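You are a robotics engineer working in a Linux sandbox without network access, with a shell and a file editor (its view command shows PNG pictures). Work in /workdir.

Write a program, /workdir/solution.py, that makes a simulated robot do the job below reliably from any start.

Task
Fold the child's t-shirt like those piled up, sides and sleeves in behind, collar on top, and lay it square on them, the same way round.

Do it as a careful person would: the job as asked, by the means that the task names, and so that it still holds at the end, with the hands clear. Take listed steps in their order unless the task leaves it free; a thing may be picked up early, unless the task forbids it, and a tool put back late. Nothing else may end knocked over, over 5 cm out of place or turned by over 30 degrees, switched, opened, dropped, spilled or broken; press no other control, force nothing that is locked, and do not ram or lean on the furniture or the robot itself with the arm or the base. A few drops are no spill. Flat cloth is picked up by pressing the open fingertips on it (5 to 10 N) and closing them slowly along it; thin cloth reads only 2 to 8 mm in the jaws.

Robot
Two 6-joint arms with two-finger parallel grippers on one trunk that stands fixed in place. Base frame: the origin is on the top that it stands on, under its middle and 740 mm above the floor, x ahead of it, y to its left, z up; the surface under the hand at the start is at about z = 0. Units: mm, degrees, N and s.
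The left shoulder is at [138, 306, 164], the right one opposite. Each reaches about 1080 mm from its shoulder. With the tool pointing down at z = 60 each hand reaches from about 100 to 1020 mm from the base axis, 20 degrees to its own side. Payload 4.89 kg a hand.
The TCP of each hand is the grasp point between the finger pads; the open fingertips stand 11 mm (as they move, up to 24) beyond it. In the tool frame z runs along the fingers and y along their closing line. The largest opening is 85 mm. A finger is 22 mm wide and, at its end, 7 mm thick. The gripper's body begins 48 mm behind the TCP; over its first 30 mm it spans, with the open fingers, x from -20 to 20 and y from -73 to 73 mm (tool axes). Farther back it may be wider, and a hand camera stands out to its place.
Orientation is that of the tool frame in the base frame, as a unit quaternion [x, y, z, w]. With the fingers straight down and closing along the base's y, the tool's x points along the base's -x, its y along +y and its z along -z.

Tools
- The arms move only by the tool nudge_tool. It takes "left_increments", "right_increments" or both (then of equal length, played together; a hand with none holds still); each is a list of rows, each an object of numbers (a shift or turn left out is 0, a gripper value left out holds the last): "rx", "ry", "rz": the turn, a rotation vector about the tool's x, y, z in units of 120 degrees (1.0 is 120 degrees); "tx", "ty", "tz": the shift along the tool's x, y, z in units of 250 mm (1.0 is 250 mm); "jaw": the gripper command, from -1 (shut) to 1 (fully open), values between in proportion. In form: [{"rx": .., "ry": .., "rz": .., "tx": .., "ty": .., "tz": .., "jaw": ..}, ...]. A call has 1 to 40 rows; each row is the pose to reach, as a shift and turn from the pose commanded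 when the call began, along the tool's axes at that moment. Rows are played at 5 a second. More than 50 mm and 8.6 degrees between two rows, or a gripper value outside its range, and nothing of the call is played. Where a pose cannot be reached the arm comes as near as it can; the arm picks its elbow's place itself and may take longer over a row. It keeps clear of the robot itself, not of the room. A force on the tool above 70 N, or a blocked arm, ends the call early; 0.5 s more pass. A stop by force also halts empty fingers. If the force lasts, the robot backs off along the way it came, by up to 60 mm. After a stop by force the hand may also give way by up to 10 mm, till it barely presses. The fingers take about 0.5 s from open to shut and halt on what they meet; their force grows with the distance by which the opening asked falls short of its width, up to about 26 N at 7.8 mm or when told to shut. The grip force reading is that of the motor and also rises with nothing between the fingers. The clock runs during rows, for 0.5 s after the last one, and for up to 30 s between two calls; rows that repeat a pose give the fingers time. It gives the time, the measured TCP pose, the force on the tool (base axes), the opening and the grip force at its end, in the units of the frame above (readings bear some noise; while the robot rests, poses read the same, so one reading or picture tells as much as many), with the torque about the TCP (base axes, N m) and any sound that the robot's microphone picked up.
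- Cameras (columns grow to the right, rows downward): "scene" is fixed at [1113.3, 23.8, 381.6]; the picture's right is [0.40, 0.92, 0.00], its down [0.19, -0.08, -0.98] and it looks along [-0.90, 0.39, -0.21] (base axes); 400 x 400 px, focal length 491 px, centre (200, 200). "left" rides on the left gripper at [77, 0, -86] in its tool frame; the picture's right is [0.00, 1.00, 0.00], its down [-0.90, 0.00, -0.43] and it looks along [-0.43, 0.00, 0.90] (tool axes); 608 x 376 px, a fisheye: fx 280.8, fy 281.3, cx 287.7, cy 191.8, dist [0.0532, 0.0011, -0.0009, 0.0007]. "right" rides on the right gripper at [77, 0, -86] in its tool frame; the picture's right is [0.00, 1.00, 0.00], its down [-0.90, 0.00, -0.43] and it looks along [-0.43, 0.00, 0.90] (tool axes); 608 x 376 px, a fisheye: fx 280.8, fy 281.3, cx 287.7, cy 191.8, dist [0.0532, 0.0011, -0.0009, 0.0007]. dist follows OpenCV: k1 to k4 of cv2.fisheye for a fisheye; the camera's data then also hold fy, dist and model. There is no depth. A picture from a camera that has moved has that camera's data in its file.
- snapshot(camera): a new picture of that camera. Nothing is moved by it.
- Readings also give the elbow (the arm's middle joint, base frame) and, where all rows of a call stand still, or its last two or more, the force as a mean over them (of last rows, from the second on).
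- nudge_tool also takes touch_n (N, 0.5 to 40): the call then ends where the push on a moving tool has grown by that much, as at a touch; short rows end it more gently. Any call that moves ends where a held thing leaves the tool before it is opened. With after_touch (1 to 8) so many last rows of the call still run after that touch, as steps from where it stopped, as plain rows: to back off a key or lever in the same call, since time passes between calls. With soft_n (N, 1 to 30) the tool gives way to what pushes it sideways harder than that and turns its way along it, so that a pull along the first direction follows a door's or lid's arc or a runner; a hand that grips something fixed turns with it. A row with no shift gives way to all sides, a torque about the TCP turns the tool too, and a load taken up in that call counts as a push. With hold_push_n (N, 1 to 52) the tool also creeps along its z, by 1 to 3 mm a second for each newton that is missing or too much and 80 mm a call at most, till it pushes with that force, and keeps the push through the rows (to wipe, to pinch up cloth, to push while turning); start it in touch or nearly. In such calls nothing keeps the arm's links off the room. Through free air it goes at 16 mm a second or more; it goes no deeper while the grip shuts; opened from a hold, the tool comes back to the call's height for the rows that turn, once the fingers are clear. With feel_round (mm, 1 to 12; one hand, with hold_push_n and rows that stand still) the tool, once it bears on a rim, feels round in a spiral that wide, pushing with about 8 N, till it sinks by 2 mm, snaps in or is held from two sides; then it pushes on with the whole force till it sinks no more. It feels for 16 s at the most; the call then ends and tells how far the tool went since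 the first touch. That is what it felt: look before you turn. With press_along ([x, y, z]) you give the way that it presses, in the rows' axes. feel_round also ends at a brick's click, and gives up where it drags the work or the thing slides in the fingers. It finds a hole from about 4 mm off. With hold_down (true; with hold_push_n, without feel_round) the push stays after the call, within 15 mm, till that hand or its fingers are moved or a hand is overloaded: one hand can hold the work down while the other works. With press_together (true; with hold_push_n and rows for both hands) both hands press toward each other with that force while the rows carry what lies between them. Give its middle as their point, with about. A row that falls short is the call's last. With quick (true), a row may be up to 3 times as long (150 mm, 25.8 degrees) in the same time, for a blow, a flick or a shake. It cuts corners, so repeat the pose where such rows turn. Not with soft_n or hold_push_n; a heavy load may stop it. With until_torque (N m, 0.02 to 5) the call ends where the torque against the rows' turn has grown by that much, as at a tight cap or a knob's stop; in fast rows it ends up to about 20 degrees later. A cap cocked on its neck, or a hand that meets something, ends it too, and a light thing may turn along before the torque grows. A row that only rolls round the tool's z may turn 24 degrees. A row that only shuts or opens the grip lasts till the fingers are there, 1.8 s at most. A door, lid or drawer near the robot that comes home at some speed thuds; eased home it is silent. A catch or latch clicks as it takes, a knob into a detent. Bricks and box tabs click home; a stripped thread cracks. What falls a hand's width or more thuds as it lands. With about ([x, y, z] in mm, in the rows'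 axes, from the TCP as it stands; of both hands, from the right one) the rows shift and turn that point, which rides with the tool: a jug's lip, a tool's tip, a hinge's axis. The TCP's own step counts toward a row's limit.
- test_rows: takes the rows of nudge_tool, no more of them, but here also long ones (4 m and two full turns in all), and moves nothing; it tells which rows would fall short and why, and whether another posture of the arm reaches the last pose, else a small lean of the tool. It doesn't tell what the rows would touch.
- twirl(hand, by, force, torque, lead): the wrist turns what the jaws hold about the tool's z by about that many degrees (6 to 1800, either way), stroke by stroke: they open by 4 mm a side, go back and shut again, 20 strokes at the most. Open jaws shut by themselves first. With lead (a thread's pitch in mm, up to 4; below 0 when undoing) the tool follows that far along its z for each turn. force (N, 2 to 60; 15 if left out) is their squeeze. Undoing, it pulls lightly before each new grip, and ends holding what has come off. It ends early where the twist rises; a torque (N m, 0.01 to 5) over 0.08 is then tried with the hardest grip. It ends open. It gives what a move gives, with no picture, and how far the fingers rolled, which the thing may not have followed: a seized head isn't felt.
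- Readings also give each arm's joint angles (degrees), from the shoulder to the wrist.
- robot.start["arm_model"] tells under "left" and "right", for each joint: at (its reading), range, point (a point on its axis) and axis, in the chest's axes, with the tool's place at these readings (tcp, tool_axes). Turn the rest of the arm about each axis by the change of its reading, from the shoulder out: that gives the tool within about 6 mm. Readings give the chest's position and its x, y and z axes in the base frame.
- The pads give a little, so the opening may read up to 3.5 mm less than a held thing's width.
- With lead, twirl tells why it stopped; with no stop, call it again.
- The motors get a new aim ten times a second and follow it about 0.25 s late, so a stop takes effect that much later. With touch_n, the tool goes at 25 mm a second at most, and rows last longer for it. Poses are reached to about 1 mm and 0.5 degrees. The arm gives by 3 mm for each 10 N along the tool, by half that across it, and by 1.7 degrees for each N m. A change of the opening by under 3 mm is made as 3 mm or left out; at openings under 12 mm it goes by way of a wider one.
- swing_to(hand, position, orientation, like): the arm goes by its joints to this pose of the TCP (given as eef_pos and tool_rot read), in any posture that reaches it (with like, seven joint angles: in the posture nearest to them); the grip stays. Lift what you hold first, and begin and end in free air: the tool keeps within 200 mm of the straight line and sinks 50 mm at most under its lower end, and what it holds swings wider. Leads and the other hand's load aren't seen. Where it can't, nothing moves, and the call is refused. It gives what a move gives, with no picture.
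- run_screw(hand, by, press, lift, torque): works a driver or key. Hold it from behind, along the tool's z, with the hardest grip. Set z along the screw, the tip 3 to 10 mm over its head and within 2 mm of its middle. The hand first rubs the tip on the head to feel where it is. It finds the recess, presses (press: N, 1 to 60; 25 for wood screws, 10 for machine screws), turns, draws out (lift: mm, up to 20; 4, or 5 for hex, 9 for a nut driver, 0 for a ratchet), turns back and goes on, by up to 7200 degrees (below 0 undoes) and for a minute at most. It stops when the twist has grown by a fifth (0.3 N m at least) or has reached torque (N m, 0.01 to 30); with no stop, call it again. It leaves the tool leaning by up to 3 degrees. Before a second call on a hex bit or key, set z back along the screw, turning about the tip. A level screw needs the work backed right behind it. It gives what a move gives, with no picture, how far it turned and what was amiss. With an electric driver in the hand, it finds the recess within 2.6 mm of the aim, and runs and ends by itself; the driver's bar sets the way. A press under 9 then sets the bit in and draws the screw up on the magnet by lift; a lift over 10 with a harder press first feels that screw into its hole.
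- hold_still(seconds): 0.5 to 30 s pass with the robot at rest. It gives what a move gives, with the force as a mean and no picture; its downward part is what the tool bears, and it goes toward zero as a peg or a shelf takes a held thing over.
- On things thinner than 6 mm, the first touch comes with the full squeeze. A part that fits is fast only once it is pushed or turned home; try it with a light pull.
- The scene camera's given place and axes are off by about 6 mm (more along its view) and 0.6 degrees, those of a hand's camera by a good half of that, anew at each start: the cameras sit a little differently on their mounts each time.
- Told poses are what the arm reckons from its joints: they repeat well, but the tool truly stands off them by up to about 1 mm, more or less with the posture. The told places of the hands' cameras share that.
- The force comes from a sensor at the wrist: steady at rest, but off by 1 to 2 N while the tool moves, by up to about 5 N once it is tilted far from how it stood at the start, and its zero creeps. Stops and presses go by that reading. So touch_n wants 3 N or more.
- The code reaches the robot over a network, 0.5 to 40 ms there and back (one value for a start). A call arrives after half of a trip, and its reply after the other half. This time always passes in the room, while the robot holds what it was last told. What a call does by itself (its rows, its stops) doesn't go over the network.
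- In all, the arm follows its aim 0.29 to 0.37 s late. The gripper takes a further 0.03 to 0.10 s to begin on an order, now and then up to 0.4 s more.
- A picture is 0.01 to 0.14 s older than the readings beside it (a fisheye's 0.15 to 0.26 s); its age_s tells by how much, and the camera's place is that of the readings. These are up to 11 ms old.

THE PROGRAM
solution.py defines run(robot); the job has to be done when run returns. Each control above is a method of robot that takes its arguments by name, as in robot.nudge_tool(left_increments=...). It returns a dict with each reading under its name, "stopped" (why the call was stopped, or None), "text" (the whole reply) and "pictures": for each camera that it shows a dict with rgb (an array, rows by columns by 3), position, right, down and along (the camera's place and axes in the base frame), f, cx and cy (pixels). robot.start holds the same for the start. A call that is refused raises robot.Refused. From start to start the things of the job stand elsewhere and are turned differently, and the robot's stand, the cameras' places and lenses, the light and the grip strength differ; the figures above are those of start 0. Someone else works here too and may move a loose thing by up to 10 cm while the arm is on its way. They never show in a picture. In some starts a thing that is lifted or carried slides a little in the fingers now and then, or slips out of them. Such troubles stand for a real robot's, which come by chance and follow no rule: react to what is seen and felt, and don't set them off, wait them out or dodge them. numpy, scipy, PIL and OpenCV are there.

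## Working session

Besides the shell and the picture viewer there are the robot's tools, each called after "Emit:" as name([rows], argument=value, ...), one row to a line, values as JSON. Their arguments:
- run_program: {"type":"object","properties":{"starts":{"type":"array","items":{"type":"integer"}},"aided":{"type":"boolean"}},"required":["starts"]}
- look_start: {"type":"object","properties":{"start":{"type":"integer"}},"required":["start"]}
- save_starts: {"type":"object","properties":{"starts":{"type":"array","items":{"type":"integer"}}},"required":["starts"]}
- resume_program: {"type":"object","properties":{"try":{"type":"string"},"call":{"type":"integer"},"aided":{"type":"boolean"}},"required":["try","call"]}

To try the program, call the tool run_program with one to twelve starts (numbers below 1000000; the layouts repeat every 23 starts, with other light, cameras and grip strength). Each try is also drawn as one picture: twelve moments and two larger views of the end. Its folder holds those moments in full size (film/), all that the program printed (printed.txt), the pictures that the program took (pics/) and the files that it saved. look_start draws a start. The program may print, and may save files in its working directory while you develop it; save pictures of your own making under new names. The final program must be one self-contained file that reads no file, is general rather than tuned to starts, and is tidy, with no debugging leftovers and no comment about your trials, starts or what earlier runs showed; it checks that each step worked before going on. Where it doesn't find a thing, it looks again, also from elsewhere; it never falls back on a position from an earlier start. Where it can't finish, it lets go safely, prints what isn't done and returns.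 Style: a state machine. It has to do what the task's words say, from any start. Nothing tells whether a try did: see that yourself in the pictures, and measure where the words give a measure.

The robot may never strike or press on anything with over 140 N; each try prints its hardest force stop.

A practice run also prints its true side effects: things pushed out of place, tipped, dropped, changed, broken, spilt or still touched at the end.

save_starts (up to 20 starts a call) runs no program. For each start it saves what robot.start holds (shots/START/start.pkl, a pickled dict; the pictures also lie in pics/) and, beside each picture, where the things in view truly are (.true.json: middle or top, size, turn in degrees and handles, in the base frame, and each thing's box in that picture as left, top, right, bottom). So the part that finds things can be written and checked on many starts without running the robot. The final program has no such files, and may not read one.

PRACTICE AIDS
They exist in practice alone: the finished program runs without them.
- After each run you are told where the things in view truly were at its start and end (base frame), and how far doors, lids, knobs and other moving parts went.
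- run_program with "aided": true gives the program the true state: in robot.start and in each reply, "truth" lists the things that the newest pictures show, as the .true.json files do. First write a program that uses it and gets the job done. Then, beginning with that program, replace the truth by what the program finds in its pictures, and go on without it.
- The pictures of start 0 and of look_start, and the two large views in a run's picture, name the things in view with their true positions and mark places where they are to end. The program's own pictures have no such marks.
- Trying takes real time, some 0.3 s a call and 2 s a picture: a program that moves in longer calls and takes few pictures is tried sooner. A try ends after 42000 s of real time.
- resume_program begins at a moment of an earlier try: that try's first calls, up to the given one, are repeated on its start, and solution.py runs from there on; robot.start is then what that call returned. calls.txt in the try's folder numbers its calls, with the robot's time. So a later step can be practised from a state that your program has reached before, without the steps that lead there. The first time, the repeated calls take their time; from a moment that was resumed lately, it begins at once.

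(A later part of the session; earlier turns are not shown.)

```bash
cd /workdir; cat src/00* src/10* src/20*
```

```text
"""Spread out a crumpled t-shirt, fold it like those on the pile and lay it on them.

Lengths are in mm and angles in degrees, in the robot's base frame.  The pose of a hand
is [x, y, z, yaw, lean_x, lean_y]: the place of the shut fingertips, the turn about the
vertical, and how far the top of the hand leans toward x and y.
"""
import collections
import copy
import itertools
import math

import cv2
import numpy as np
from scipy import ndimage, optimize
from scipy.spatial import cKDTree
from scipy.spatial.transform import Rotation


class Setback(Exception):
    """A step did not work; the state machine looks again and carries on from what it sees."""


class NoRoom(Setback):
    """The arms cannot make a move with the shirt lying as it does."""


# ---------------------------------------------------------------- plane geometry

def length(v):
    return np.linalg.norm(v, axis=-1)


def unit(v):
    v = np.asarray(v, float)
    return v / np.maximum(length(v), 1e-9)[..., None]


def heading(v):
    v = np.asarray(v, float)
    return np.degrees(np.arctan2(v[..., 1], v[..., 0]))


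def towards(angle):
    angle = np.radians(angle)
    return np.stack([np.cos(angle), np.sin(angle)], -1)


def wrap(angle, period=360.0):
    return (angle + period / 2) % period - period / 2


def left_of(v):
    v = np.asarray(v, float)
    return np.stack([-v[..., 1], v[..., 0]], -1)


def turned(points, angle):
    points = np.asarray(points, float)
    return points * math.cos(math.radians(angle)) + left_of(points) * math.sin(math.radians(angle))


def at_height(points, z):
    points = np.asarray(points, float)[..., :2]
    return np.concatenate([points, np.broadcast_to(z, points.shape[:-1])[..., None]], -1)


def resample(polygon, step):
    """Evenly spaced points along a closed outline."""
    closed = np.vstack([polygon, polygon[:1]])
    run = np.concatenate([[0], np.cumsum(length(np.diff(closed, axis=0)))])
    at = np.linspace(0, run[-1], max(int(run[-1] / step), 3), endpoint=False)
    return np.column_stack([np.interp(at, run, closed[:, 0]), np.interp(at, run, closed[:, 1])])


# ---------------------------------------------------------------- the arms

HANDS = ("left", "right")
OTHER = {"left": "right", "right": "left"}
SIDE = {"left": 1, "right": -1}
SHOULDER = {"left": np.array([60.0, 420.0, 164.0]), "right": np.array([60.0, -420.0, 164.0])}
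UPPER_ARM, FOREARM, WRIST_OFFSET, WRIST_LINK, HAND_LENGTH = 425.0, 392.0, 134.0, 100.0, 266.0
FINGERTIP = 24.0
OPEN, THINNEST, THICKEST = 85.0, 0.9, 18.0
ROW_SHIFT, ROW_TURN = 46.0, 8.0
TRAVEL_HEIGHT = 130.0
FINGERS_DOWN = Rotation.from_quat([0, 1, 0, 0])
ROOMY, TIGHT = 18.0, -3.0
TRUNK = np.array([[-20, 0, 20, 76], [-15, 0, 85, 60]] + [[-25, 0, z, 30] for z in range(140, 1000, 45)], float)


def pose(place, z, yaw=0.0, lean=(0.0, 0.0)):
    return np.array([place[0], place[1], z, yaw, lean[0], lean[1]], float)


def raised(hand_pose, z):
    return pose(hand_pose, z, hand_pose[3], hand_pose[4:])


def swing(lean):
    lean = np.asarray(lean, float)
    return Rotation.from_rotvec(at_height(left_of(lean), 0.0), degrees=True)


def orientation(poses):
    yaw = poses[..., 3:4] * np.array([0.0, 0.0, 1.0])
    return swing(poses[..., 4:]) * Rotation.from_rotvec(yaw, degrees=True) * FINGERS_DOWN


def finger_reach(width):
    """How far the fingertips stand beyond the TCP at an opening."""
    return 11.0 + 0.92 * (math.sqrt(57.15 ** 2 - (width / 2 - 4.9) ** 2) - 43.0)


def arm_shape(hand, poses, width=45.0):
    """Spheres (n, k, 4) that cover an arm at these poses, and how far each is within reach."""
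    axes = orientation(poses).as_matrix()
    x, y, z = axes[..., 0], axes[..., 1], axes[..., 2]
    tip, shoulder = poses[:, :3], SHOULDER[hand]
    wrist = tip - HAND_LENGTH * z
    radius = length(wrist[:, :2] - shoulder[:2])
    bearing = heading(wrist - shoulder) + SIDE[hand] * np.degrees(
        np.arcsin(WRIST_OFFSET / np.maximum(radius, WRIST_OFFSET)))
    ahead = at_height(towards(bearing), 0.0)
    inward = -SIDE[hand] * at_height(towards(bearing + 90), 0.0)
    link = unit(np.cross(z, -SIDE[hand] * inward))
    knee = wrist - WRIST_LINK * link
    span = knee - WRIST_OFFSET * inward - shoulder
    out, far = (span * ahead).sum(-1), length(span)
    rise = np.arctan2(span[:, 2], out) + np.arccos(np.clip(
        (far ** 2 + UPPER_ARM ** 2 - FOREARM ** 2) / (2 * far * UPPER_ARM), -1, 1))
    elbow = shoulder + UPPER_ARM * at_height(ahead * np.cos(rise)[:, None], np.sin(rise))
    roll = np.degrees(np.arctan2(-(link * y).sum(-1), -(link * x).sum(-1)))
    roll = poses[:, 3] - bearing + wrap(roll - poses[:, 3] + bearing)
    slack = np.minimum.reduce([UPPER_ARM + FOREARM - 5 - far, far - 140, radius - WRIST_OFFSET - 25,
                               3 * (172 - abs(roll)), 3 * (165 - abs(bearing)), 3 * (68 - length(poses[:, 4:]))])
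    rods = [(shoulder - [0, 0, 130] + 0 * tip, shoulder + 0 * tip, 95, 3),
            (shoulder + 60 * inward, shoulder + 140 * inward, 88, 3),
            (0.8 * shoulder + 0.2 * elbow + 138 * inward, 0.15 * shoulder + 0.85 * elbow + 138 * inward, 66, 5),
            (elbow + 155 * inward, elbow + 30 * inward, 92, 3),
            (0.85 * elbow + 0.15 * (shoulder + span), shoulder + span, 48, 6),
            (shoulder + span, knee, 38, 3),
            (knee - 50 * link, wrist, 35, 3),
            (wrist - 15 * z, tip - 105 * z, 47, 5),
            (tip - 129 * z + 76 * x, tip - 125 * z + 55 * x, 23, 2),
            (tip - 86 * z - (width / 2 + 20) * y, tip - 86 * z + (width / 2 + 20) * y, 25, 3),
            (tip - 38 * z - (width / 2 + 4) * y, tip - 38 * z + (width / 2 + 4) * y, 15, 2),
            (tip - 12 * z - width / 2 * y, tip - 12 * z + width / 2 * y, 13, 2)]
    spheres = [np.column_stack([a + (b - a) * part, np.full(len(tip), size)])
               for a, b, size, count in rods for part in np.linspace(0, 1, count)]
    return np.stack(spheres, 1), slack


def gap(first, second):
    """The least distance between two sets of spheres, for each pose."""
    a, b = first[..., :3], np.swapaxes(second[..., :3], -1, -2)
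    apart = np.sqrt(abs((a * a).sum(-1)[..., :, None] + (b * b).sum(-2)[..., None, :] - 2 * a @ b))
    return ((apart - second[..., None, :, 3]).min(-1) - first[..., 3]).min(-1)


def own_room(hand, poses, width=45.0):
    """The spheres of one arm and its margin to its limits, to itself, to the trunk and to its fingertips' level."""
    spheres, slack = arm_shape(hand, poses, width)
    to_itself = gap(spheres[:, 23:], spheres[:, :10])
    to_level = (spheres[:, 20:-4, 2] - spheres[:, 20:-4, 3]).min(1) - poses[:, 2] + 12
    return spheres, np.minimum.reduce([slack, to_itself, gap(spheres[:, 6:], TRUNK), to_level])


def margins(paths, width=45.0):
    """The margins of both arms along paths of equal length."""
    (left, left_room), (right, right_room) = (own_room(h, np.atleast_2d(paths[h]), width) for h in HANDS)
    return np.minimum(np.minimum(left_room, right_room), gap(left, right))


def parked(hand):
    return pose((400, 520 * SIDE[hand]), 380)


def rows_through(keys, shift=ROW_SHIFT):
    """Split key poses of both hands into rows that the robot accepts; returns rows and key numbers."""
    count = max(len(path) for path in keys.values())
    keys = {h: np.array(list(path) + [path[-1]] * (count - len(path))) for h, path in keys.items()}
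    at = []
    for k in range(count - 1):
        steps = [path[k + 1] - path[k] for path in keys.values()]
        needed = max(max((length(s[:3]) + 0.5 * length(s[4:])) / shift, length(s[3:]) * 1.05 / ROW_TURN)
                     for s in steps)
        at.extend(k + np.arange(1, math.ceil(max(needed, 1)) + 1) / math.ceil(max(needed, 1)))
    return {h: np.column_stack([np.interp(at, range(count), c) for c in path.T]) for h, path in keys.items()}


def increments(start, poses):
    """Poses as the robot wants them: shifts and turns from a start, along the tool's axes there."""
    both = np.vstack([start, poses])
    turns = orientation(both)
    tcp = both[:, :3] - turns.apply([0, 0, FINGERTIP])
    angles = (turns[0].inv() * turns).as_rotvec(degrees=True)
    for k in range(1, len(angles)):
        if length(angles[k] - angles[k - 1]) > 180:
            angles[k] -= 360 * unit(angles[k])
    steps = np.hstack([turns[0].inv().apply(tcp - tcp[0]) / 250, angles / 120])[1:]
    return [dict(zip(("tx", "ty", "tz", "rx", "ry", "rz"), step.tolist())) for step in steps]


class Arms:
    """Moves both hands through poses and keeps track of what was commanded."""

    def __init__(self, robot):
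        self.robot = robot
        self.reading = robot.start
        self.shut = dict.fromkeys(HANDS, False)
        self.aim, self.way_back = {}, {}
        for hand in HANDS:
            self.aim[hand] = self.measured(hand)

    def measured(self, hand):
        turn = Rotation.from_quat(self.reading[hand + "_tool_rot"])
        along = turn.apply([0, 0, 1])
        lean = -unit(along[:2]) * math.degrees(math.acos(np.clip(-along[2], -1, 1)))
        yaw = heading((swing(lean).inv() * turn).apply([-1, 0, 0]))
        tip = np.array(self.reading[hand + "_eef_pos"]) + FINGERTIP * along
        bearing = heading(tip - SHOULDER[hand])
        near = self.aim[hand][3] if hand in self.aim else bearing
        return pose(tip, tip[2], near + wrap(yaw - near), lean)

    def width(self, hand):
        return self.reading[hand + "_width"]

    def holds(self, hand, least=THINNEST):
        return self.shut[hand] and least < self.width(hand) < THICKEST

    def play(self, rows, jaws=None, **options):
        """Send rows of poses, with an opening (one, or one a row) for some hands; returns why it stopped."""
        count = len(next(iter(rows.values())))
        for first in range(0, count, 40):
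            part, call = slice(first, first + 40), {}
            for hand, poses in rows.items():
                call[hand + "_increments"] = increments(self.aim[hand], poses[part])
                if jaws and hand in jaws:
                    for row, width in zip(call[hand + "_increments"], np.broadcast_to(jaws[hand], count)[part]):
                        row["jaw"] = float(2 * width / OPEN - 1)
                        self.shut[hand] = width == 0
            self.reading = self.robot.nudge_tool(**call, **options)
            stopped = self.reading["stopped"]
            for hand, poses in rows.items():
                self.aim[hand] = poses[part][-1]
                reached = self.measured(hand)
                if length(reached[:3] - self.aim[hand][:3]) > 10:
                    stopped = stopped or "the %s hand fell short" % hand
            if stopped:
                self.aim.update({hand: self.measured(hand) for hand in rows})
                return stopped
        return None

    def move(self, keys, jaws=None, shift=ROW_SHIFT, **options):
        """Move through key poses in straight lines; any stop that was not asked for is a setback."""
        rows = rows_through({h: [self.aim[h], *path] for h, path in keys.items()}, shift)
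        stopped = self.play(rows, jaws, **options)
        if stopped and not ("touch_n" in options and "as was asked" in stopped):
            raise Setback(stopped)
        return bool(stopped)

    def route(self, goals):
        """Key poses that take empty hands to their goals over the cloth and clear of each other."""
        goals = {h: goals.get(h, self.aim[h]) for h in HANDS}
        moving = [h for h in HANDS if length(goals[h] - self.aim[h]) > 1]
        above, end = ({h: raised(p[h], max(p[h][2], TRAVEL_HEIGHT)) if h in moving else p[h] for h in HANDS}
                      for p in (self.aim, goals))
        ways_out = [[above]]
        if self.way_back:
            back = {**above, **{h: self.way_back[h] for h in moving if h in self.way_back}}
            ways_out += [[back], [above, back]]
        routes = []
        for way_out in ways_out:
            start = way_out[-1]
            aside = {h: parked(h) if h in moving else start[h] for h in HANDS}
            detours = [[]] + [[{**start, h: end[h]}] for h in moving] + [[aside]]
            for hand in moving:
                upright = pose(start[hand] + 0.3 * (end[hand] - start[hand]) + [60, 0, 0, 0, 0, 0], 330, start[hand][3])
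                detours += [[{**start, hand: aside[hand]}, {**end, hand: aside[hand]}],
                            [{**start, hand: aside[hand]}, aside], [{**start, hand: upright}]]
            routes += [[self.aim, *way_out, *detour, end, goals] for detour in detours]
        best = None
        for stops in sorted(routes, key=len):
            lack = np.maximum(ROOMY - margins(rows_through({h: [stop[h] for stop in stops] for h in HANDS})), 0)
            cost = (lack ** 2).sum() + len(lack)
            if best is None or cost < best[0]:
                best = cost, stops
            if not lack.any():
                break
        stops = [b for a, b in zip(best[1], best[1][1:]) if any(length(a[h] - b[h]) > 1 for h in HANDS)]
        return {h: [stop[h] for stop in stops] or [goals[h]] for h in HANDS}

    def travel(self, goals, jaws=None):
        """Take the empty hands to their goals; jaws that open do so at the end."""
        keys, self.way_back = self.route(goals), {}
        rows = rows_through({h: [self.aim[h], *path] for h, path in keys.items()})
        late = np.arange(len(rows["left"]), 0, -1) <= 2
        stopped = self.play(rows, {h: np.where(late, width, np.clip(self.width(h), 30, width))
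                                   for h, width in (jaws or {}).items()})
        if stopped:
            raise Setback(stopped)

    def can_follow(self, paths):
        """Ask the robot whether its arms could get to the start of these paths and follow them."""
        count = max(len(path) for path in paths.values())
        paths = {h: paths.get(h, np.tile(parked(h), (count, 1))) for h in HANDS}
        route = rows_through({h: [self.aim[h], *keys] for h, keys in self.route({h: paths[h][0] for h in HANDS}).items()})
        some = np.linspace(0, len(route["left"]) - 1, 41 - count).round().astype(int)
        call = {h + "_increments": [dict(row, jaw=0.0) for row in
                                    increments(self.aim[h], np.vstack([route[h][some], paths[h][1:]]))] for h in HANDS}
        try:
            return "fall short" not in self.robot.test_rows(**call)["text"]
        except self.robot.Refused:
            return True
cat: 'src/00*': No such file or directory
```

```bash
cd /workdir; cat src/30* src/40* src/50*
```

```text
# ---------------------------------------------------------------- pictures

class Picture:
    """A picture of a hand camera, with the pixels that show the robot itself marked."""

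    def __init__(self, data, hand, poses, widths):
        self.rgb = np.asarray(data["rgb"], np.float32)
        self.place = np.array(data["position"], float)
        self.axes = np.array([data["right"], data["down"], data["along"]], float)
        self.focal = np.array([data["f"], data.get("fy", data["f"])])
        self.centre = np.array([data["cx"], data["cy"]])
        self.distortion = np.array(data["dist"], float)
        self.clear = np.ones(self.rgb.shape[:2], np.uint8)
        self.hide_fingers(poses[hand], widths[hand])
        self.hide_spheres(TRUNK)
        for arm in HANDS:
            spheres = arm_shape(arm, poses[arm][None], widths[arm])[0][0]
            self.hide_spheres(spheres[:20] if arm == hand else spheres)

    def pixels(self, points):
        ray = (np.asarray(points, float) - self.place) @ self.axes.T
        off_axis = length(ray[..., :2]) + 1e-9
        angle = np.arctan2(off_axis, ray[..., 2])
        bent = angle * np.polyval([*self.distortion[::-1], 1], np.minimum(angle, 1.5) ** 2)
        return self.centre + self.focal * ray[..., :2] * (bent / off_axis)[..., None]

    def hide(self, points):
        cv2.fillConvexPoly(self.clear, cv2.convexHull(self.pixels(points).round().astype(np.int32)), 0)

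    def hide_fingers(self, hand_pose, width):
        turn, tip = orientation(hand_pose), finger_reach(width) - FINGERTIP
        boxes = [((-24, 24), (-45, 45), (-100, -72))]
        for side in (-1, 1):
            inner = side * width / 2
            boxes.append(((-14, 14), (inner - 3 * side, inner + 13 * side), (tip - 45, tip + 3)))
            boxes.append(((-20, 20), (inner - 4 * side, inner + 30 * side), (-80, tip - 44)))
        for box in boxes:
            grid = list(itertools.product(*(np.linspace(a, b, 3) for a, b in box)))
            self.hide(hand_pose[:3] + turn.apply(grid))

    def hide_spheres(self, spheres):
        ring = towards(np.arange(0, 360, 30))
        for sphere in spheres:
            sight = sphere[:3] - self.place
            radius = min(1.3 * sphere[3] + 8, 0.35 * sphere[3] + 52)
            if unit(sight) @ self.axes[2] > 0.1 and length(sight) > 1.3 * radius:
                across = unit(np.cross(sight, self.axes[0] + 0.01 * self.axes[1]))
                self.hide(sphere[:3] + radius * ring @ [across, np.cross(unit(sight), across)])


class Plan:
    """The table seen from straight above: a square of cells, rows along x and columns along y."""

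    def __init__(self, centre, half, cell=2.0):
        self.cell = cell
        self.corner = np.asarray(centre, float)[:2] - half
        self.size = int(2 * half / cell)
        self.points = self.place(np.stack(np.mgrid[:self.size, :self.size], -1))

    def place(self, cells):
        return self.corner + np.asarray(cells, float) * self.cell

    def cells(self, points):
        return (np.asarray(points, float) - self.corner) / self.cell

    def sample(self, image, points, outside=0.0):
        cells = np.moveaxis(self.cells(np.atleast_2d(points)), -1, 0)
        return ndimage.map_coordinates(np.asarray(image, np.float32), cells, order=1, cval=outside)

    def fill(self, *polygons):
        mask = np.zeros((self.size, self.size), np.uint8)
        for polygon in polygons:
            cv2.fillPoly(mask, [(self.cells(polygon)[:, ::-1] * 8).round().astype(np.int32)], 1, shift=3)
        return mask > 0

    def outline(self, mask):
        contours, _ = cv2.findContours(mask.astype(np.uint8), cv2.RETR_EXTERNAL, cv2.CHAIN_APPROX_NONE)
        return self.place(max(contours, key=cv2.contourArea)[:, 0, ::-1])

    def depth(self, mask):
        """The distance to the edge of a mask: positive inside, negative outside."""
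        inside, outside = (np.minimum(cv2.distanceTransform(m.astype(np.uint8), cv2.DIST_L2, 5), self.size)
                           for m in (mask, ~mask))
        return np.where(mask, inside - 0.5, 0.5 - outside) * self.cell

    def project(self, picture, z):
        """What a picture shows at height z: colours, and where nothing hides them."""
        u, v = np.moveaxis(picture.pixels(at_height(self.points, z)).astype(np.float32), -1, 0)
        return (cv2.remap(picture.rgb, u, v, cv2.INTER_LINEAR, borderMode=cv2.BORDER_REPLICATE),
                cv2.remap(picture.clear, u, v, cv2.INTER_NEAREST) > 0)


def disc(radius):
    return cv2.getStructuringElement(cv2.MORPH_ELLIPSE, (2 * int(radius) + 1,) * 2)


def grown(mask, radius):
    return cv2.dilate(mask.astype(np.uint8), disc(radius)) > 0


def opened(mask, radius):
    return cv2.morphologyEx(mask.astype(np.uint8), cv2.MORPH_OPEN, disc(radius)) > 0


def patches(mask, least):
    """The connected parts of a mask that have at least so many cells, largest first."""
    count, labels, stats, _ = cv2.connectedComponentsWithStats(mask.astype(np.uint8))
    return [labels == k for k in sorted(range(1, count), key=lambda k: -stats[k, 4]) if stats[k, 4] >= least]


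def colour_masks(rgb):
    """Masks of the cloth as a whole and of the red and the yellow half of the kite printed on its chest."""
    red, green, blue = np.moveaxis(cv2.GaussianBlur(rgb, (0, 0), 0.7), -1, 0)
    total = red + green + blue + 20
    teal = opened((blue - red > 0.04 * total) & (green - red > 0.02 * total), 1)
    near = grown(teal, 12) & (red > 90)
    reds = opened(near & (red - green > 0.18 * total), 1)
    yellows = opened(near & ~reds & (np.minimum(red, green) - blue > 0.14 * total), 1)
    cloth = cv2.morphologyEx((teal | reds | yellows).astype(np.uint8), cv2.MORPH_CLOSE, disc(2))
    return ndimage.binary_fill_holes(cloth), reds, yellows


# ---------------------------------------------------------------- the table and the pile

def mirrored(half):
    """A whole outline from its right half, which runs from the bottom to the top."""
    half = np.array(half, float)
    return np.vstack([half, half[::-1] * [-1, 1]])


class Frame:
    """Where a shirt-shaped thing lies: its own y points to the collar."""

    def __init__(self, origin, collar):
        self.origin, self.collar = np.array(origin, float), float(wrap(collar))

    def place(self, points):
        return self.origin + turned(points, self.collar - 90)

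    def own(self, points):
        return turned(np.asarray(points, float) - self.origin, 90 - self.collar)


PILE_SIZE, PILE_TOP = np.array([180.0, 199.0]), 41.0
PILE_OUTLINE = mirrored([(68, -94), (82, -83), (85, 58), (76, 73), (52, 83), (45, 92), (20, 84), (1, 82)])
PILE_KITE = np.array([0.0, -10.0])


def find_table(pictures, known):
    """The table's edges as (outward normal, offset): straight edges at z = 0 in two pictures or more."""
    plan, edges = Plan((450, 0), 880, 4.0), []
    for picture in pictures:
        rgb, clear = plan.project(picture, 0.0)
        clear = ~grown(~clear | colour_masks(rgb)[0], 5)
        smooth = cv2.GaussianBlur(np.log(rgb + 15), (0, 0), 1.2)
        dx, dy = np.gradient(smooth, axis=(0, 1))
        xx, yy, xy = (cv2.blur((a * b).sum(-1), (3, 3)) for a, b in ((dx, dx), (dy, dy), (dx, dy)))
        strength = np.sqrt(np.hypot(xx - yy, 2 * xy))
        keep = clear & (strength > 0.012)
        edges.append((plan.points[keep], heading(np.column_stack([(xx - yy)[keep], 2 * xy[keep]])) / 2,
                      np.minimum(strength[keep] / 0.04, 1)))
    offsets = np.arange(-400, 1300, 4.0)
    support = np.zeros((360, len(offsets) - 1))
    for angle in range(360):
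        votes = []
        for points, normal, weight in edges:
            along = abs(wrap(normal - angle, 180)) < 10
            votes.append(np.histogram(points[along] @ towards(angle), offsets, weights=weight[along])[0])
        votes = np.sort(ndimage.gaussian_filter1d(np.array(votes), 1, axis=1), axis=0)
        support[angle] = votes[-2] * (offsets[:-1] > (known @ towards(angle)).max() + 40)
    first = int(np.argmax(support.max(1).reshape(4, 90).sum(0)))
    table = []
    for angle in range(first, 360, 90):
        votes = support[angle]
        peaks = np.nonzero((votes >= max(20, 0.45 * votes.max())) & (votes == ndimage.maximum_filter1d(votes, 9)))[0]
        if len(peaks):
            table.append((towards(angle), offsets[peaks[0]] + 2))
    return table


def table_margin(table, points):
    return np.min([np.full(points.shape[:-1], 1000.0)] + [offset - points @ normal for normal, offset in table], 0)


class Sight:
    """The cloth that a picture shows at a height, laid out on a plan."""

    def __init__(self, picture, centre, half, z):
        self.picture, self.z = picture, z
        self.plan = Plan(centre, half)
        rgb, clear = self.plan.project(picture, z)
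        self.cloth, self.reds, self.yellows = (mask & clear for mask in colour_masks(rgb))
        self.clear = ~grown(~clear, 2)
        self.keep(self.cloth)

    def keep(self, mask):
        self.cloth = mask
        self.depth = self.plan.depth(mask)

    def depth_at(self, points):
        return self.plan.sample(self.depth, points, -50)

    def shows(self, points):
        return self.plan.sample(self.clear, points) > 0.9

    def behind(self, points):
        """Where points in space appear on the plan."""
        eye = self.picture.place
        return eye[:2] + (points[:, :2] - eye[:2]) * ((eye[2] - self.z) / (eye[2] - points[:, 2]))[:, None]

    def kites(self, least=300):
        """The frames of the kite prints with so many mm2 of each half in view; the yellow is on the wearer's right."""
        kites = []
        for patch in patches(grown((self.reds | self.yellows) & self.cloth, 1), 2 * least / self.plan.cell ** 2):
            halves = [self.plan.points[patch & colour] for colour in (self.reds, self.yellows)]
            if min(len(half) for half in halves) * self.plan.cell ** 2 > least:
                red, yellow = (half.mean(0) for half in halves)
                kites.append(Frame((red + yellow) / 2, heading(yellow - red) - 90))
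        return kites

    def settle(self, rim, guess, turns=(0,)):
        """Fit the points of a rim to the cloth's edge; returns their frame and the share that matches."""
        def misses(p):
            points = Frame(guess.origin + p[:2], guess.collar + p[2]).place(rim)
            return self.depth_at(points) * self.shows(points)

        def slopes(p):
            return np.column_stack([misses(p + step) - misses(p - step) for step in 0.5 * np.eye(3)])

        best = min((optimize.least_squares(misses, [0.0, 0.0, turn], slopes, loss="cauchy", f_scale=4,
                                           x_scale=5, max_nfev=25, xtol=1e-3) for turn in turns),
                   key=lambda result: result.cost)
        frame = Frame(guess.origin + best.x[:2], guess.collar + best.x[2])
        return frame, np.mean((abs(best.fun) < 8) & self.shows(frame.place(rim)))


def find_piles(sight):
    """Whatever looks like a folded shirt, as (frame, share of its outline that matches)."""
    found = []
    for kite in sight.kites():
        frame, match = sight.settle(resample(PILE_OUTLINE, 6), Frame(kite.place(-PILE_KITE), kite.collar), (-10, 0, 10))
        if match > 0.4 and length(frame.own(kite.origin) - PILE_KITE) < 25:
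            found.append((frame, match))
    return found


# ---------------------------------------------------------------- the shirt

SHIRT_HALF = [(140, 0), (140, 224), (177, 221), (214, 295), (112, 343), (55, 367), (45, 380), (1, 370)]
SHIRT = mirrored(SHIRT_HALF)
SHIRT_KITE = np.array([0.0, 280.0])
HEM_CORNER, CUFF_CORNER = np.array(SHIRT_HALF[0], float), np.array(SHIRT_HALF[3], float)
FOLD_LINE = 80.0
TUCKED_HALF = [(FOLD_LINE, 0), (FOLD_LINE, 352), *SHIRT_HALF[5:]]


def along(corners, step=6.0):
    """Evenly spaced points along an open line."""
    corners = np.array(corners, float)
    return np.vstack([np.linspace(a, b, max(int(length(b - a) / step), 1), endpoint=False)
                      for a, b in zip(corners, corners[1:])])


class Tip:
    """A place where the cloth's outline sticks out, the way out of the cloth, and how unlike a sewn corner it is."""

    def __init__(self, sight, place, flaw=0.0):
        cloth = sight.plan.points[sight.cloth]
        self.place, self.flaw = np.array(place, float), flaw
        self.outward = unit(self.place - cloth[length(cloth - self.place) < 45].mean(0))


def find_tips(sight):
    """The convex corners of the cloth's outline, those with straight edges at a right angle first."""
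    rim = ndimage.gaussian_filter1d(resample(sight.plan.outline(sight.cloth), 2), 0.8, axis=0, mode="wrap")
    before, after = np.roll(rim, 12, 0) - rim, np.roll(rim, -12, 0) - rim
    sharpness = (unit(before) * unit(after)).sum(-1)
    sharpness[sight.depth_at(rim + 0.3 * (before + after)) < 0] = -1
    peaks = (sharpness > -0.7) & (sharpness == ndimage.maximum_filter1d(sharpness, 21, mode="wrap"))
    tips = []
    for peak in np.nonzero(peaks)[0]:
        edges = [rim[(peak + way * np.arange(4, 28)) % len(rim)] for way in (-1, 1)]
        fits = [np.linalg.svd(edge - edge.mean(0))[1:] for edge in edges]
        crooked = sum(spread[1] for spread, _ in fits) / 5
        tips.append(Tip(sight, rim[peak], crooked + 4 * abs(fits[0][1][0] @ fits[1][1][0])))
    return sorted(tips, key=lambda tip: tip.flaw)


def farthest_tip(sight, near, radius, way):
    """The part of the cloth round a place that lies farthest along a way, or None."""
    cloth = sight.plan.points[sight.cloth]
    cloth = cloth[length(cloth - near) < radius]
    if len(cloth) == 0:
        return None
    reach = cloth @ way
    return Tip(sight, cloth[reach > reach.max() - 3].mean(0))


def find_hem(sight, tips, kite):
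    """The shirt's frame, if its hem and the lower ends of its sides lie open; else None."""
    edges = [along([(side * HEM_CORNER[0], 0), (side * HEM_CORNER[0], 130)]) for side in (-1, 1)]
    edges.append(along([-HEM_CORNER, HEM_CORNER]))
    rim, inside = np.vstack(edges), along([(-100, 40), (-100, 140), (100, 140), (100, 40)], 20)
    found = []
    for first, second in itertools.permutations(tips, 2):
        guess = Frame((first.place + second.place) / 2, heading(second.place - first.place) + 90)
        if 210 < length(second.place - first.place) < 310 and np.median(abs(sight.depth_at(guess.place(rim)))) < 18:
            frame, match = sight.settle(rim, guess)
            least = min(np.mean(abs(sight.depth_at(frame.place(edge))) < 15) for edge in edges)
            agrees = kite is None or length(frame.own(kite.origin) - SHIRT_KITE) < 70
            cornered = np.all(sight.depth_at(frame.place([-HEM_CORNER, HEM_CORNER])) > -35)
            if least > 0.65 and agrees and cornered and np.all(sight.depth_at(frame.place(inside)) > 0):
                found.append((match, frame))
    return max(found, key=lambda f: f[0])[1] if found else None


def find_cuffs(sight, frame):
    """The outer corners of both sleeves, if they stick out about where a shirt in this frame has them; else None."""
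    cuffs = []
    for side in (-1, 1):
        way = unit(frame.place((side, 0.45)) - frame.origin)
        tip = farthest_tip(sight, frame.place(CUFF_CORNER * [side, 1]), 80, way)
        if tip is None or side * frame.own(tip.place)[0] < 165 or sight.depth_at(tip.place + 20 * way) > -12:
            return None
        cuffs.append(tip)
    return cuffs


class Sheet:
    """A face-up shirt with some sides (-1, 1) folded in, and how far its outline is from a smooth one's."""

    def __init__(self, sight, kite, tucked):
        right, left = (np.array(TUCKED_HALF if side in tucked else SHIRT_HALF, float) for side in (1, -1))
        outline = np.vstack([right, left[::-1] * [-1, 1]])
        rim = resample(outline, 6)
        body = rim[(abs(rim[:, 0]) < 100) | (rim[:, 1] < 190)]
        chest, _ = sight.settle(body - SHIRT_KITE, kite, (-6, 6))
        self.frame = Frame(chest.place(-SHIRT_KITE), chest.collar)
        self.kite = chest.own(kite.origin)
        self.lack = np.percentile(-sight.depth_at(self.frame.place(body)), 95)
        beyond = -sight.plan.depth(sight.plan.fill(self.frame.place(outline)))[sight.cloth]
        across = self.frame.own(sight.plan.points[sight.cloth])[:, 0]
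        self.excess = {side: beyond[side * across > 0].max(initial=0) for side in (-1, 1)}
        self.sleeves_out = all(sight.depth_at(self.frame.place((side * 155, 265))) > 0
                               for side in (-1, 1) if side not in tucked)
        self.loose = [side for side in tucked if self.excess[side] > 19]
        self.stray = max([0] + [self.excess[side] for side in (-1, 1) if side not in tucked])

    def is_smooth(self):
        return self.lack < 11 and self.stray < 25 and length(self.kite) < 18 and self.sleeves_out


class Box:
    """A folded shirt measured by its outline: the frame at the middle of its lower edge, its width and length."""

    def __init__(self, sight, kite):
        rim = resample(sight.plan.outline(sight.cloth), 3)
        normals = heading(np.roll(rim, 3, 0) - np.roll(rim, -3, 0))
        chest = kite
        for window in (45, 25, 12):
            off = wrap(normals - chest.collar, 90)
            straight = (abs(off) < window) & (chest.own(rim)[:, 1] < 45)
            chest = Frame(kite.origin, chest.collar + off[straight].sum() / max(straight.sum(), 1))
        levels = chest.own(sight.plan.points[sight.cloth])
        bottom, top = levels[:, 1].min(), levels[:, 1].max()
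        rows = [row for row in (levels[abs(levels[:, 1] - y) < 3, 0] for y in np.linspace(bottom + 25, top - 50, 9))]
        left, right = (np.median([end(row) for row in rows]) for end in (np.min, np.max))
        columns = [levels[abs(levels[:, 0] - x) < 3, 1] for x in np.linspace(left, right, 9)[1:-1]]
        bottom = np.median([column.min() for column in columns])
        self.frame = Frame(chest.place(((left + right) / 2, bottom)), chest.collar)
        self.width, self.length = right - left + 2, top - bottom + 2
        self.kite = self.frame.own(kite.origin)
        own = self.frame.own(rim)
        beyond = np.maximum(abs(own[:, 0]) - self.width / 2, -own[:, 1])
        self.excess = beyond.max()
        self.lack = np.percentile(-beyond[own[:, 1] < self.length - 55], 90)

    def is_neat(self):
        return (160 < self.width < 200 and 180 < self.length < 217 and abs(self.kite[0]) < 15
                and abs(self.length - self.kite[1] - (SHIRT[:, 1].max() - SHIRT_KITE[1])) < 17
                and self.excess < 14 and self.lack < 14)
```

```bash
cd /workdir; cat src/60* src/70*
```

```text
# ---------------------------------------------------------------- planning moves with cloth in the hands

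WORK_CENTRE = np.array([370.0, 0.0])
RIDGE, FOLD_BITE = 22.0, 34.0
TUNE = dict(height=140.0, back=0.9, hem=76.0, top=76.0, z=-1.0, zh=1.0, zs=2.0, stroke=40.0)
PINCH_WIDTH, STROKE = 45.0, 40.0


class Grip:
    """A pinch: one fingertip stays at the place while the other sweeps the cloth in from outward."""

    def __init__(self, place, outward):
        self.place, self.outward = np.array(place, float), unit(outward)

    @classmethod
    def at_tip(cls, tip):
        return cls(tip.place - 38 * tip.outward, tip.outward)


class Carry:
    """What one hand does: its grip, the stations (place, height, turn) from there on, and its way off the cloth."""

    def __init__(self, grip, stations, leave, stroke=STROKE):
        self.grip, self.leave, self.stroke = grip, unit(leave), stroke
        yaw = wrap(heading(grip.outward) - 90, 180)
        self.keys = np.array([pose(place, z, yaw + turn) for place, z, turn in [(grip.place, 0, 0), *stations]])
        own = np.eye(len(self.keys))
        self.blend = np.vstack([own[[0, 0]], between(own), own[[-1, -1]]])

    def swept(self, keys):
        """Poses all along the way, from above the grip to above the place where the hand leaves."""
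        poses = self.blend @ keys
        poses[:2, :2] += PINCH_WIDTH / 2 * self.grip.outward
        poses[-2:, :2] += self.stroke * self.leave
        poses[[0, -1], 2] += TRAVEL_HEIGHT, 50
        return poses

    def allowed(self, changes):
        """Changes of yaw and lean at the key poses, less what would spoil the pinch."""
        across = at_height(left_of(self.grip.outward), 0.0)[[2, 0, 1]]
        return np.vstack([(changes[0] @ across) * across, changes[1:]])


def between(keys, count=4):
    at = np.linspace(0, len(keys) - 1, count * (len(keys) - 1) + 1)
    return np.column_stack([np.interp(at, range(len(keys)), column) for column in np.transpose(keys)])


def crowding(left, right):
    """How far two arms, each given as (spheres, margins), are from having ample room at each pose."""
    return sum(np.maximum(ROOMY - margin, 0) ** 2 for margin in (left[1], right[1], gap(left[0], right[0])))


def ways_round(carries):
    """The upright key poses for the ways round that the wrists may take the grips, with their crowding."""
    options = {h: [(None, own_room(h, parked(h)[None]))] for h in HANDS}
    for hand, carry in carries.items():
        turned_keys = [carry.keys + [0, 0, 0, turn, 0, 0] for turn in (0, -180, 180)]
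        options[hand] = [(keys, own_room(hand, carry.swept(keys))) for keys in turned_keys]
    ways = []
    for (left_keys, left), (right_keys, right) in itertools.product(*options.values()):
        keys = {h: k for h, k in zip(HANDS, (left_keys, right_keys)) if h in carries}
        twist = sum(abs(k[:, 3]).max() for k in keys.values())
        ways.append((math.sqrt(crowding(left, right).max()) + 0.01 * twist, keys))
    return sorted(ways, key=lambda way: way[0])


def lean_clear(carries, keys):
    """Lean and turn the hands at their key poses till the arms have room; returns the keys and the merit lost."""
    def leant(x):
        return {h: keys[h] + np.pad(carries[h].allowed(changes), ((0, 0), (3, 0)))
                for h, changes in zip(keys, x.reshape(len(keys), -1, 3))}

    def cost(x):
        arms, nudged = {h: own_room(h, parked(h)[None]) for h in HANDS}, {}
        for hand, path in leant(x).items():
            poses = carries[hand].swept(path)
            arms[hand], *nudged[hand] = (own_room(hand, poses + 0.2 * step) for step in (0, *np.eye(6)[3:]))
        crowded, slopes = crowding(*arms.values()), []
        for hand, carry in carries.items():
            change = [crowding(*{**arms, hand: arm}.values()) - crowded for arm in nudged[hand]]
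            slopes.append(carry.allowed(carry.blend.T @ np.transpose(change) / 0.2))
        return crowded.sum() + (weights * x * x).sum(), np.ravel(slopes) + 2 * weights * x

    weights = np.ravel([np.outer([0.08] + [0.01] * (len(k) - 2) + [0.02], [5, 1, 1]) for k in keys.values()])
    paths = leant(optimize.minimize(cost, 0 * weights, jac=True, method="L-BFGS-B", options=dict(maxfun=80, ftol=3e-4)).x)
    margin = margins({h: carries[h].swept(paths[h]) if h in carries else parked(h) for h in HANDS}).min()
    pinch_lean, lean = (max(length(path[part, 4:]).max() for path in paths.values()) for part in (slice(1), slice(None)))
    if margin < TIGHT or pinch_lean > 30:
        return paths, math.inf
    twist = max(abs(paths[h] - keys[h])[:, 3].max() for h in keys)
    return paths, 0.6 * (pinch_lean + twist) + 0.3 * lean + 2 * max(ROOMY - 4 - margin, 0)


class Move:
    """Carries by hand, with the frame that the cloth is laid down in and the merit of doing it that way."""

    def __init__(self, merit, carries, frame, flip=False):
        self.merit, self.carries, self.frame, self.flip = merit, carries, frame, flip


def best_move(moves, possible=None, sequel=None, tries=8):
    """The possible move that keeps most of its merit once the arms' room, now and for its sequel, is counted."""
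    likely = []
    for move in sorted(moves, key=lambda move: -move.merit):
        if len(likely) >= 2 * tries and move.merit < likely[2 * tries - 1][0]:
            break
        ways = ways_round(move.carries)
        likely += [(move.merit - 0.25 * crowded, move, keys) for crowded, keys in ways[:3] if crowded < ways[0][0] + 25]
        likely.sort(key=lambda option: -option[0])
    best = -math.inf, None, None
    for number, (hope, move, keys) in enumerate(likely[:3 * tries]):
        if best[1] and (hope < best[0] + 4 or number >= tries):
            break
        keys, loss = lean_clear(move.carries, keys)
        if sequel and move.merit - loss > best[0]:
            loss += sequel(move.frame)
        if move.merit - loss > best[0]:
            if not possible or possible({h: carry.swept(keys[h]) for h, carry in move.carries.items()}):
                best = move.merit - loss, move, keys
    if best[1] is None:
        raise NoRoom("the arms have no room for the move")
    move = best[1]
    move.merit = best[0]
    for hand, carry in move.carries.items():
        carry.keys = best[2][hand]
    return move


def trouble(moves):
    """How much merit the best of some later moves would lose."""
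    try:
        return -best_move(moves, tries=3).merit
    except NoRoom:
        return 150.0


def either_way(first, second, frame, merit=0.0):
    """Both ways of sharing two carries between the hands, the one with uncrossed arms first."""
    if first.grip.place[1] < second.grip.place[1]:
        first, second = second, first
    return [Move(merit, dict(left=first, right=second), frame),
            Move(merit, dict(left=copy.copy(second), right=copy.copy(first)), frame)]


def shortlist(merits, frames, each=5):
    """The numbers of the best few frames for each direction, not too close to each other."""
    chosen = []
    for collar in np.unique(frames[:, 2]):
        numbers = np.nonzero((frames[:, 2] == collar) & (merits > merits.max() - 120))[0]
        for _ in range(each):
            if len(numbers):
                chosen.append(numbers[np.argmax(merits[numbers])])
                numbers = numbers[length(frames[numbers, :2] - frames[chosen[-1], :2]) > 45]
    return chosen


class Ground:
    """How much room there is at each place of the table to lay cloth down."""

    def __init__(self, table, pile):
        self.plan = Plan(WORK_CENTRE, 900, 10.0)
        points = self.plan.points
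        beyond = abs(pile.own(points)) - PILE_SIZE / 2
        shoulders = [length(points - SHOULDER[hand][:2]) for hand in HANDS]
        self.off_pile = length(np.maximum(beyond, 0)) + np.minimum(beyond.max(-1), 0) - 15
        self.off_robot = np.minimum(np.minimum(*shoulders) - 85, length(np.maximum(points, [0, -math.inf])) - 60)
        self.usable = np.minimum.reduce([self.off_pile, self.off_robot, table_margin(table, points),
                                         900 - np.maximum(*shoulders), points[..., 0] + 30])

    def places(self, outline, reach, start):
        """The better frames, with merits, for laying an outline with hands so far to each side, from y = start."""
        rim = resample(outline, 40)
        body = np.vstack([rim, *(rim.mean(0) + part * (rim[::2] - rim.mean(0)) for part in (0.35, 0.7))])
        grips = np.array([(-reach, -15), (reach, -15), (-reach, 40), (reach, 40)])
        trail = along([(-60, start - 40), (60, start - 40)], 40)
        swept = along([(-reach, 0), (-reach, start), (reach, start), (reach, 0)], 40)
        origins = np.stack(np.mgrid[80:700:20, -460:461:20], -1).reshape(-1, 2).astype(float)
        merits, frames = [], []
        for collar in range(0, 360, 15):
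            def margins(field, points, enough=0):
                return np.minimum(self.plan.sample(field, origins[:, None] + turned(points, collar - 90), -300), enough)

            under = margins(self.usable, body, 50)
            merits.append(under.min(1) + 8 * np.minimum(under, 0).mean(1)
                          + 2 * margins(self.usable, grips).min(1) + 0.5 * margins(self.off_pile, trail).min(1)
                          + 4 * margins(self.off_robot, swept).min(1)
                          - 0.1 * length(origins + turned(rim.mean(0), collar - 90) - WORK_CENTRE))
            frames.append(np.column_stack([origins, np.full(len(origins), collar)]))
        merits, frames = np.concatenate(merits), np.concatenate(frames)
        better = merits > min(merits.max() - 45, 0)
        return merits[better], frames[better]


def drawing_out(ground, grip, hands=HANDS):
    """Moves in which one hand lifts the shirt clear of the table and lays it down in a line."""
    hang = 440.0
    merits, frames = ground.places(mirrored([(40, -40), (90, 150), (90, hang - 60), (40, hang - 20)]), 10, hang + 40)
    merits = merits - 25 * abs(np.cos(np.radians(frames[:, 2])))
    for number in shortlist(merits, frames):
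        frame = Frame(frames[number, :2], frames[number, 2])
        leave = -towards(frame.collar)
        turn = float(wrap(heading(leave) - heading(grip.outward)))
        stations = [(grip.place, 300, 0), (frame.place((0, hang)), hang + 30, turn), (frame.origin, 10, turn)]
        for hand in sorted(hands, key=lambda h: length(grip.place - SHOULDER[h][:2])):
            yield Move(merits[number] - 0.03 * abs(turn), {hand: Carry(grip, stations, leave)}, frame)


def two_handed(merits, frames, across, turns):
    """Ratings for turning a pair of grips by these angles, as (rating, number, index of the left hand's grip)."""
    for left in (0, 1):
        before, after = (towards(heading(across) + turn + 180 * (1 - left))[..., 1] for turn in (0, turns))
        rating = merits - 0.05 * abs(turns) - 200 * (np.maximum(-0.2 - after, 0) + max(-0.5 - before, 0))
        yield from ((rating[number], number, left) for number in shortlist(rating, frames))


def spreading(ground, grips, body, span, shape, flips, cramped=False):
    """Moves in which both hands lift the shirt, hold it so far apart and lay it down as a sheet.

    flips gives the merit of turning it over (True) and of not doing so (False), where these are allowed.
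    A cramped move drags the sheet less far and ends with the hands nearer to each other.
    """
    middle, across = (grips[0].place + grips[1].place) / 2, grips[1].place - grips[0].place
    if left_of(across) @ (body - middle) < 0:
        grips, across = grips[::-1], -across
    hang, (drag, last_span) = shape[:, 1].max(), (60, 290) if cramped else (110, span)
    shape = np.clip(shape, [-180, -math.inf], [180, math.inf]) if cramped else shape
    merits, frames = ground.places(shape, last_span / 2 - 10, hang + drag)

    def carry(grip, side, frame, flip, turn):
        mirror = np.array([-1 if flip else 1, 1])
        start, top = (frame.place(mirror * [side * apart / 2, hang + drag]) for apart in (length(across), span))
        halfway = (middle + frame.place((0, hang + drag))) / 2 + side * turned(across, turn / 2) / 2
        stations = [(grip.place, 130, 0), (halfway, 0.5 * hang + 120, turn / 2), (start, hang + 50, turn),
                    (top, hang + 20, turn), (frame.place(mirror * [side * last_span / 2, 0]), 8, turn)]
        leave = turned(mirror * turned(grip.outward, -heading(across)), frame.collar - 90)
        return Carry(grip, stations, leave, 10 if cramped else STROKE)

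    for flip, bonus in flips.items():
        turns = wrap(frames[:, 2] - 90 + 180 * flip - heading(across))
        for rating, number, left in two_handed(merits, frames, across, turns):
            frame = Frame(frames[number, :2], frames[number, 2])
            pair = [carry(grip, side, frame, flip, turns[number]) for grip, side in zip(grips, (-1, 1))]
            yield Move(rating + bonus - 40 * cramped, dict(left=pair[left], right=pair[1 - left]), frame, flip)


def tucking(shirt, side):
    """Moves in which both hands pinch up the fold line, lift it till the sleeve hangs, and lay it on the flap."""
    outward, pair = shirt.place((side, 0)) - shirt.origin, []
    for line, y, taut in ((TUNE["hem"] - RIDGE, 16, -1), (TUNE["top"] - RIDGE, 336, 1)):
        top, end = (shirt.place((side * x, y + taut)) for x in (line - TUNE["back"] * TUNE["height"], line + 2))
        pair.append(Carry(Grip(shirt.place((side * line, y)), outward), [(top, TUNE["height"], 0), (end, 9, 0)], outward,
                          TUNE["stroke"]))
    return either_way(*pair, shirt)


class Packet:
    """A shirt that is folded in half, or will be once it is lifted by pinches so far from its fold."""

    def __init__(self, fold, width, size, bite):
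        self.fold, self.width, self.size, self.bite = fold, width, size, bite

    def carries(self, target, floor, stroke=STROKE):
        """The two carries that lay the packet down on a floor with its fold at the target's origin."""
        fold, hang, turn = self.fold, self.size - self.bite, float(wrap(target.collar - self.fold.collar))
        middle = (fold.place((0, self.size)) + target.place((0, self.size + 30))) / 2
        for side in (-1, 1):
            x = side * (self.width / 2 - 14)
            stations = [(fold.place((x, self.bite + 0.9 * hang)), hang + 25, 0),
                        (middle + turned((x, 0), fold.collar - 90 + turn / 2), floor + hang + 30, turn / 2),
                        (target.place((x + side, self.size + 30)), floor + hang + 15, turn),
                        (target.place((x + side, self.bite - 5)), floor + 15, turn)]
            yield Carry(Grip(fold.place((x, self.bite)), -towards(fold.collar)), stations, -towards(target.collar), stroke)

    def at(self, fold):
        return Packet(fold, self.width, self.size, FOLD_BITE)


def stacking(packet, pile):
    """Moves in which both hands lay the packet on the pile; where room is short, with less of a stroke as they leave."""
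    target = Frame(pile.place((0, -packet.size / 2)), pile.collar)
    return [move for merit, stroke in ((0, STROKE), (-4, 8))
            for move in either_way(*packet.carries(target, PILE_TOP, stroke), target, merit)]


def readying(ground, packet, pile):
    """Moves in which both hands lay the packet on the table, turned about like the pile."""
    shape = mirrored([(packet.width / 2 + 15, -35), (packet.width / 2 + 25, packet.size + 15)])
    merits, frames = ground.places(shape, packet.width / 2, packet.size + 80)
    merits -= 0.15 * abs(wrap(frames[:, 2] - pile.collar)) + 0.02 * length(frames[:, :2] - packet.fold.origin)
    turns = wrap(frames[:, 2] - packet.fold.collar)
    for rating, number, left in two_handed(merits, frames, towards(packet.fold.collar - 90), turns):
        frame = Frame(frames[number, :2], frames[number, 2])
        pair = list(packet.carries(frame, 0.0))
        yield Move(rating, dict(left=pair[left], right=pair[1 - left]), frame)

# ---------------------------------------------------------------- handling cloth

def opening_rows(key, outward, widths, heights):
    """Poses that keep the inner fingertip where the shut tips of a key pose are while the jaws change."""
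    edge, closing, fingers = orientation(key).as_matrix().T
    closing = closing * np.sign(closing[:2] @ outward)
    return np.array([key + np.r_[fingers * (FINGERTIP - finger_reach(width)) + closing * width / 2
                                 + [0, 0, height + 11 * abs(edge[2])], 0, 0, 0]
                     for width, height in zip(widths, heights)])


class Hands(Arms):
    """The ways in which the hands take cloth, carry it and let it go."""

    def picture(self, hand):
        data = self.robot.snapshot(camera=hand)["pictures"][hand]
        return Picture(data, hand, {h: self.measured(h) for h in HANDS}, {h: self.width(h) for h in HANDS})

    def hover(self, carries):
        goals = {h: parked(h) for h in HANDS}
        for hand, carry in carries.items():
            goals[hand] = opening_rows(carry.keys[0], carry.grip.outward, [PINCH_WIDTH], [TRAVEL_HEIGHT])[0]
        self.travel(goals, dict.fromkeys(carries, PINCH_WIDTH))

    def pinch(self, carries, height):
        """Press the open fingertips on the cloth at this height, draw them shut along it and lift a little."""
        widths = PINCH_WIDTH * np.array([1, 1, 1, 1, 1, 1, 0.75, 0.5, 0.25, 0, 0, 0, 0, 0])
        heights = height + np.array([88, 48, 18, 5, 0.2, 0, 0, 0, 0, 0, 0.1, 0.2, 0.3, 12])
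        rows = {h: opening_rows(c.keys[0], c.grip.outward, widths, heights) for h, c in carries.items()}
        stopped = self.play(rows, dict.fromkeys(carries, widths))
        if stopped:
            raise Setback(stopped)

    def check_grips(self, hands, least=THINNEST):
        for hand in hands:
            if not self.holds(hand, least):
                raise Setback("the %s hand holds too little cloth" % hand)

    def follow(self, carries, first, last=None, **options):
        """Carry the cloth through some of the key poses."""
        stopped = self.move({h: carry.keys[first:last] for h, carry in carries.items()}, **options)
        self.check_grips(carries)
        return stopped

    def let_go(self, carries):
        """Open, and stroke the pinched ridge flat on the way out."""
        rows = {}
        for hand, carry in carries.items():
            low = opening_rows(self.aim[hand], carry.leave, [10, 20, 30, 30], [0, 0, 0, 0.2])
            sweep = [low[-1] + np.r_[carry.leave * carry.stroke * part, up, 0, 0, 0]
                     for part, up in ((0.35, 1), (0.7, 3), (0.95, 20), (1, 50))]
            rows[hand] = np.vstack([low, sweep])
        stopped = self.play(rows, dict.fromkeys(carries, [30] * 8))
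        if stopped:
            raise Setback(stopped)
```

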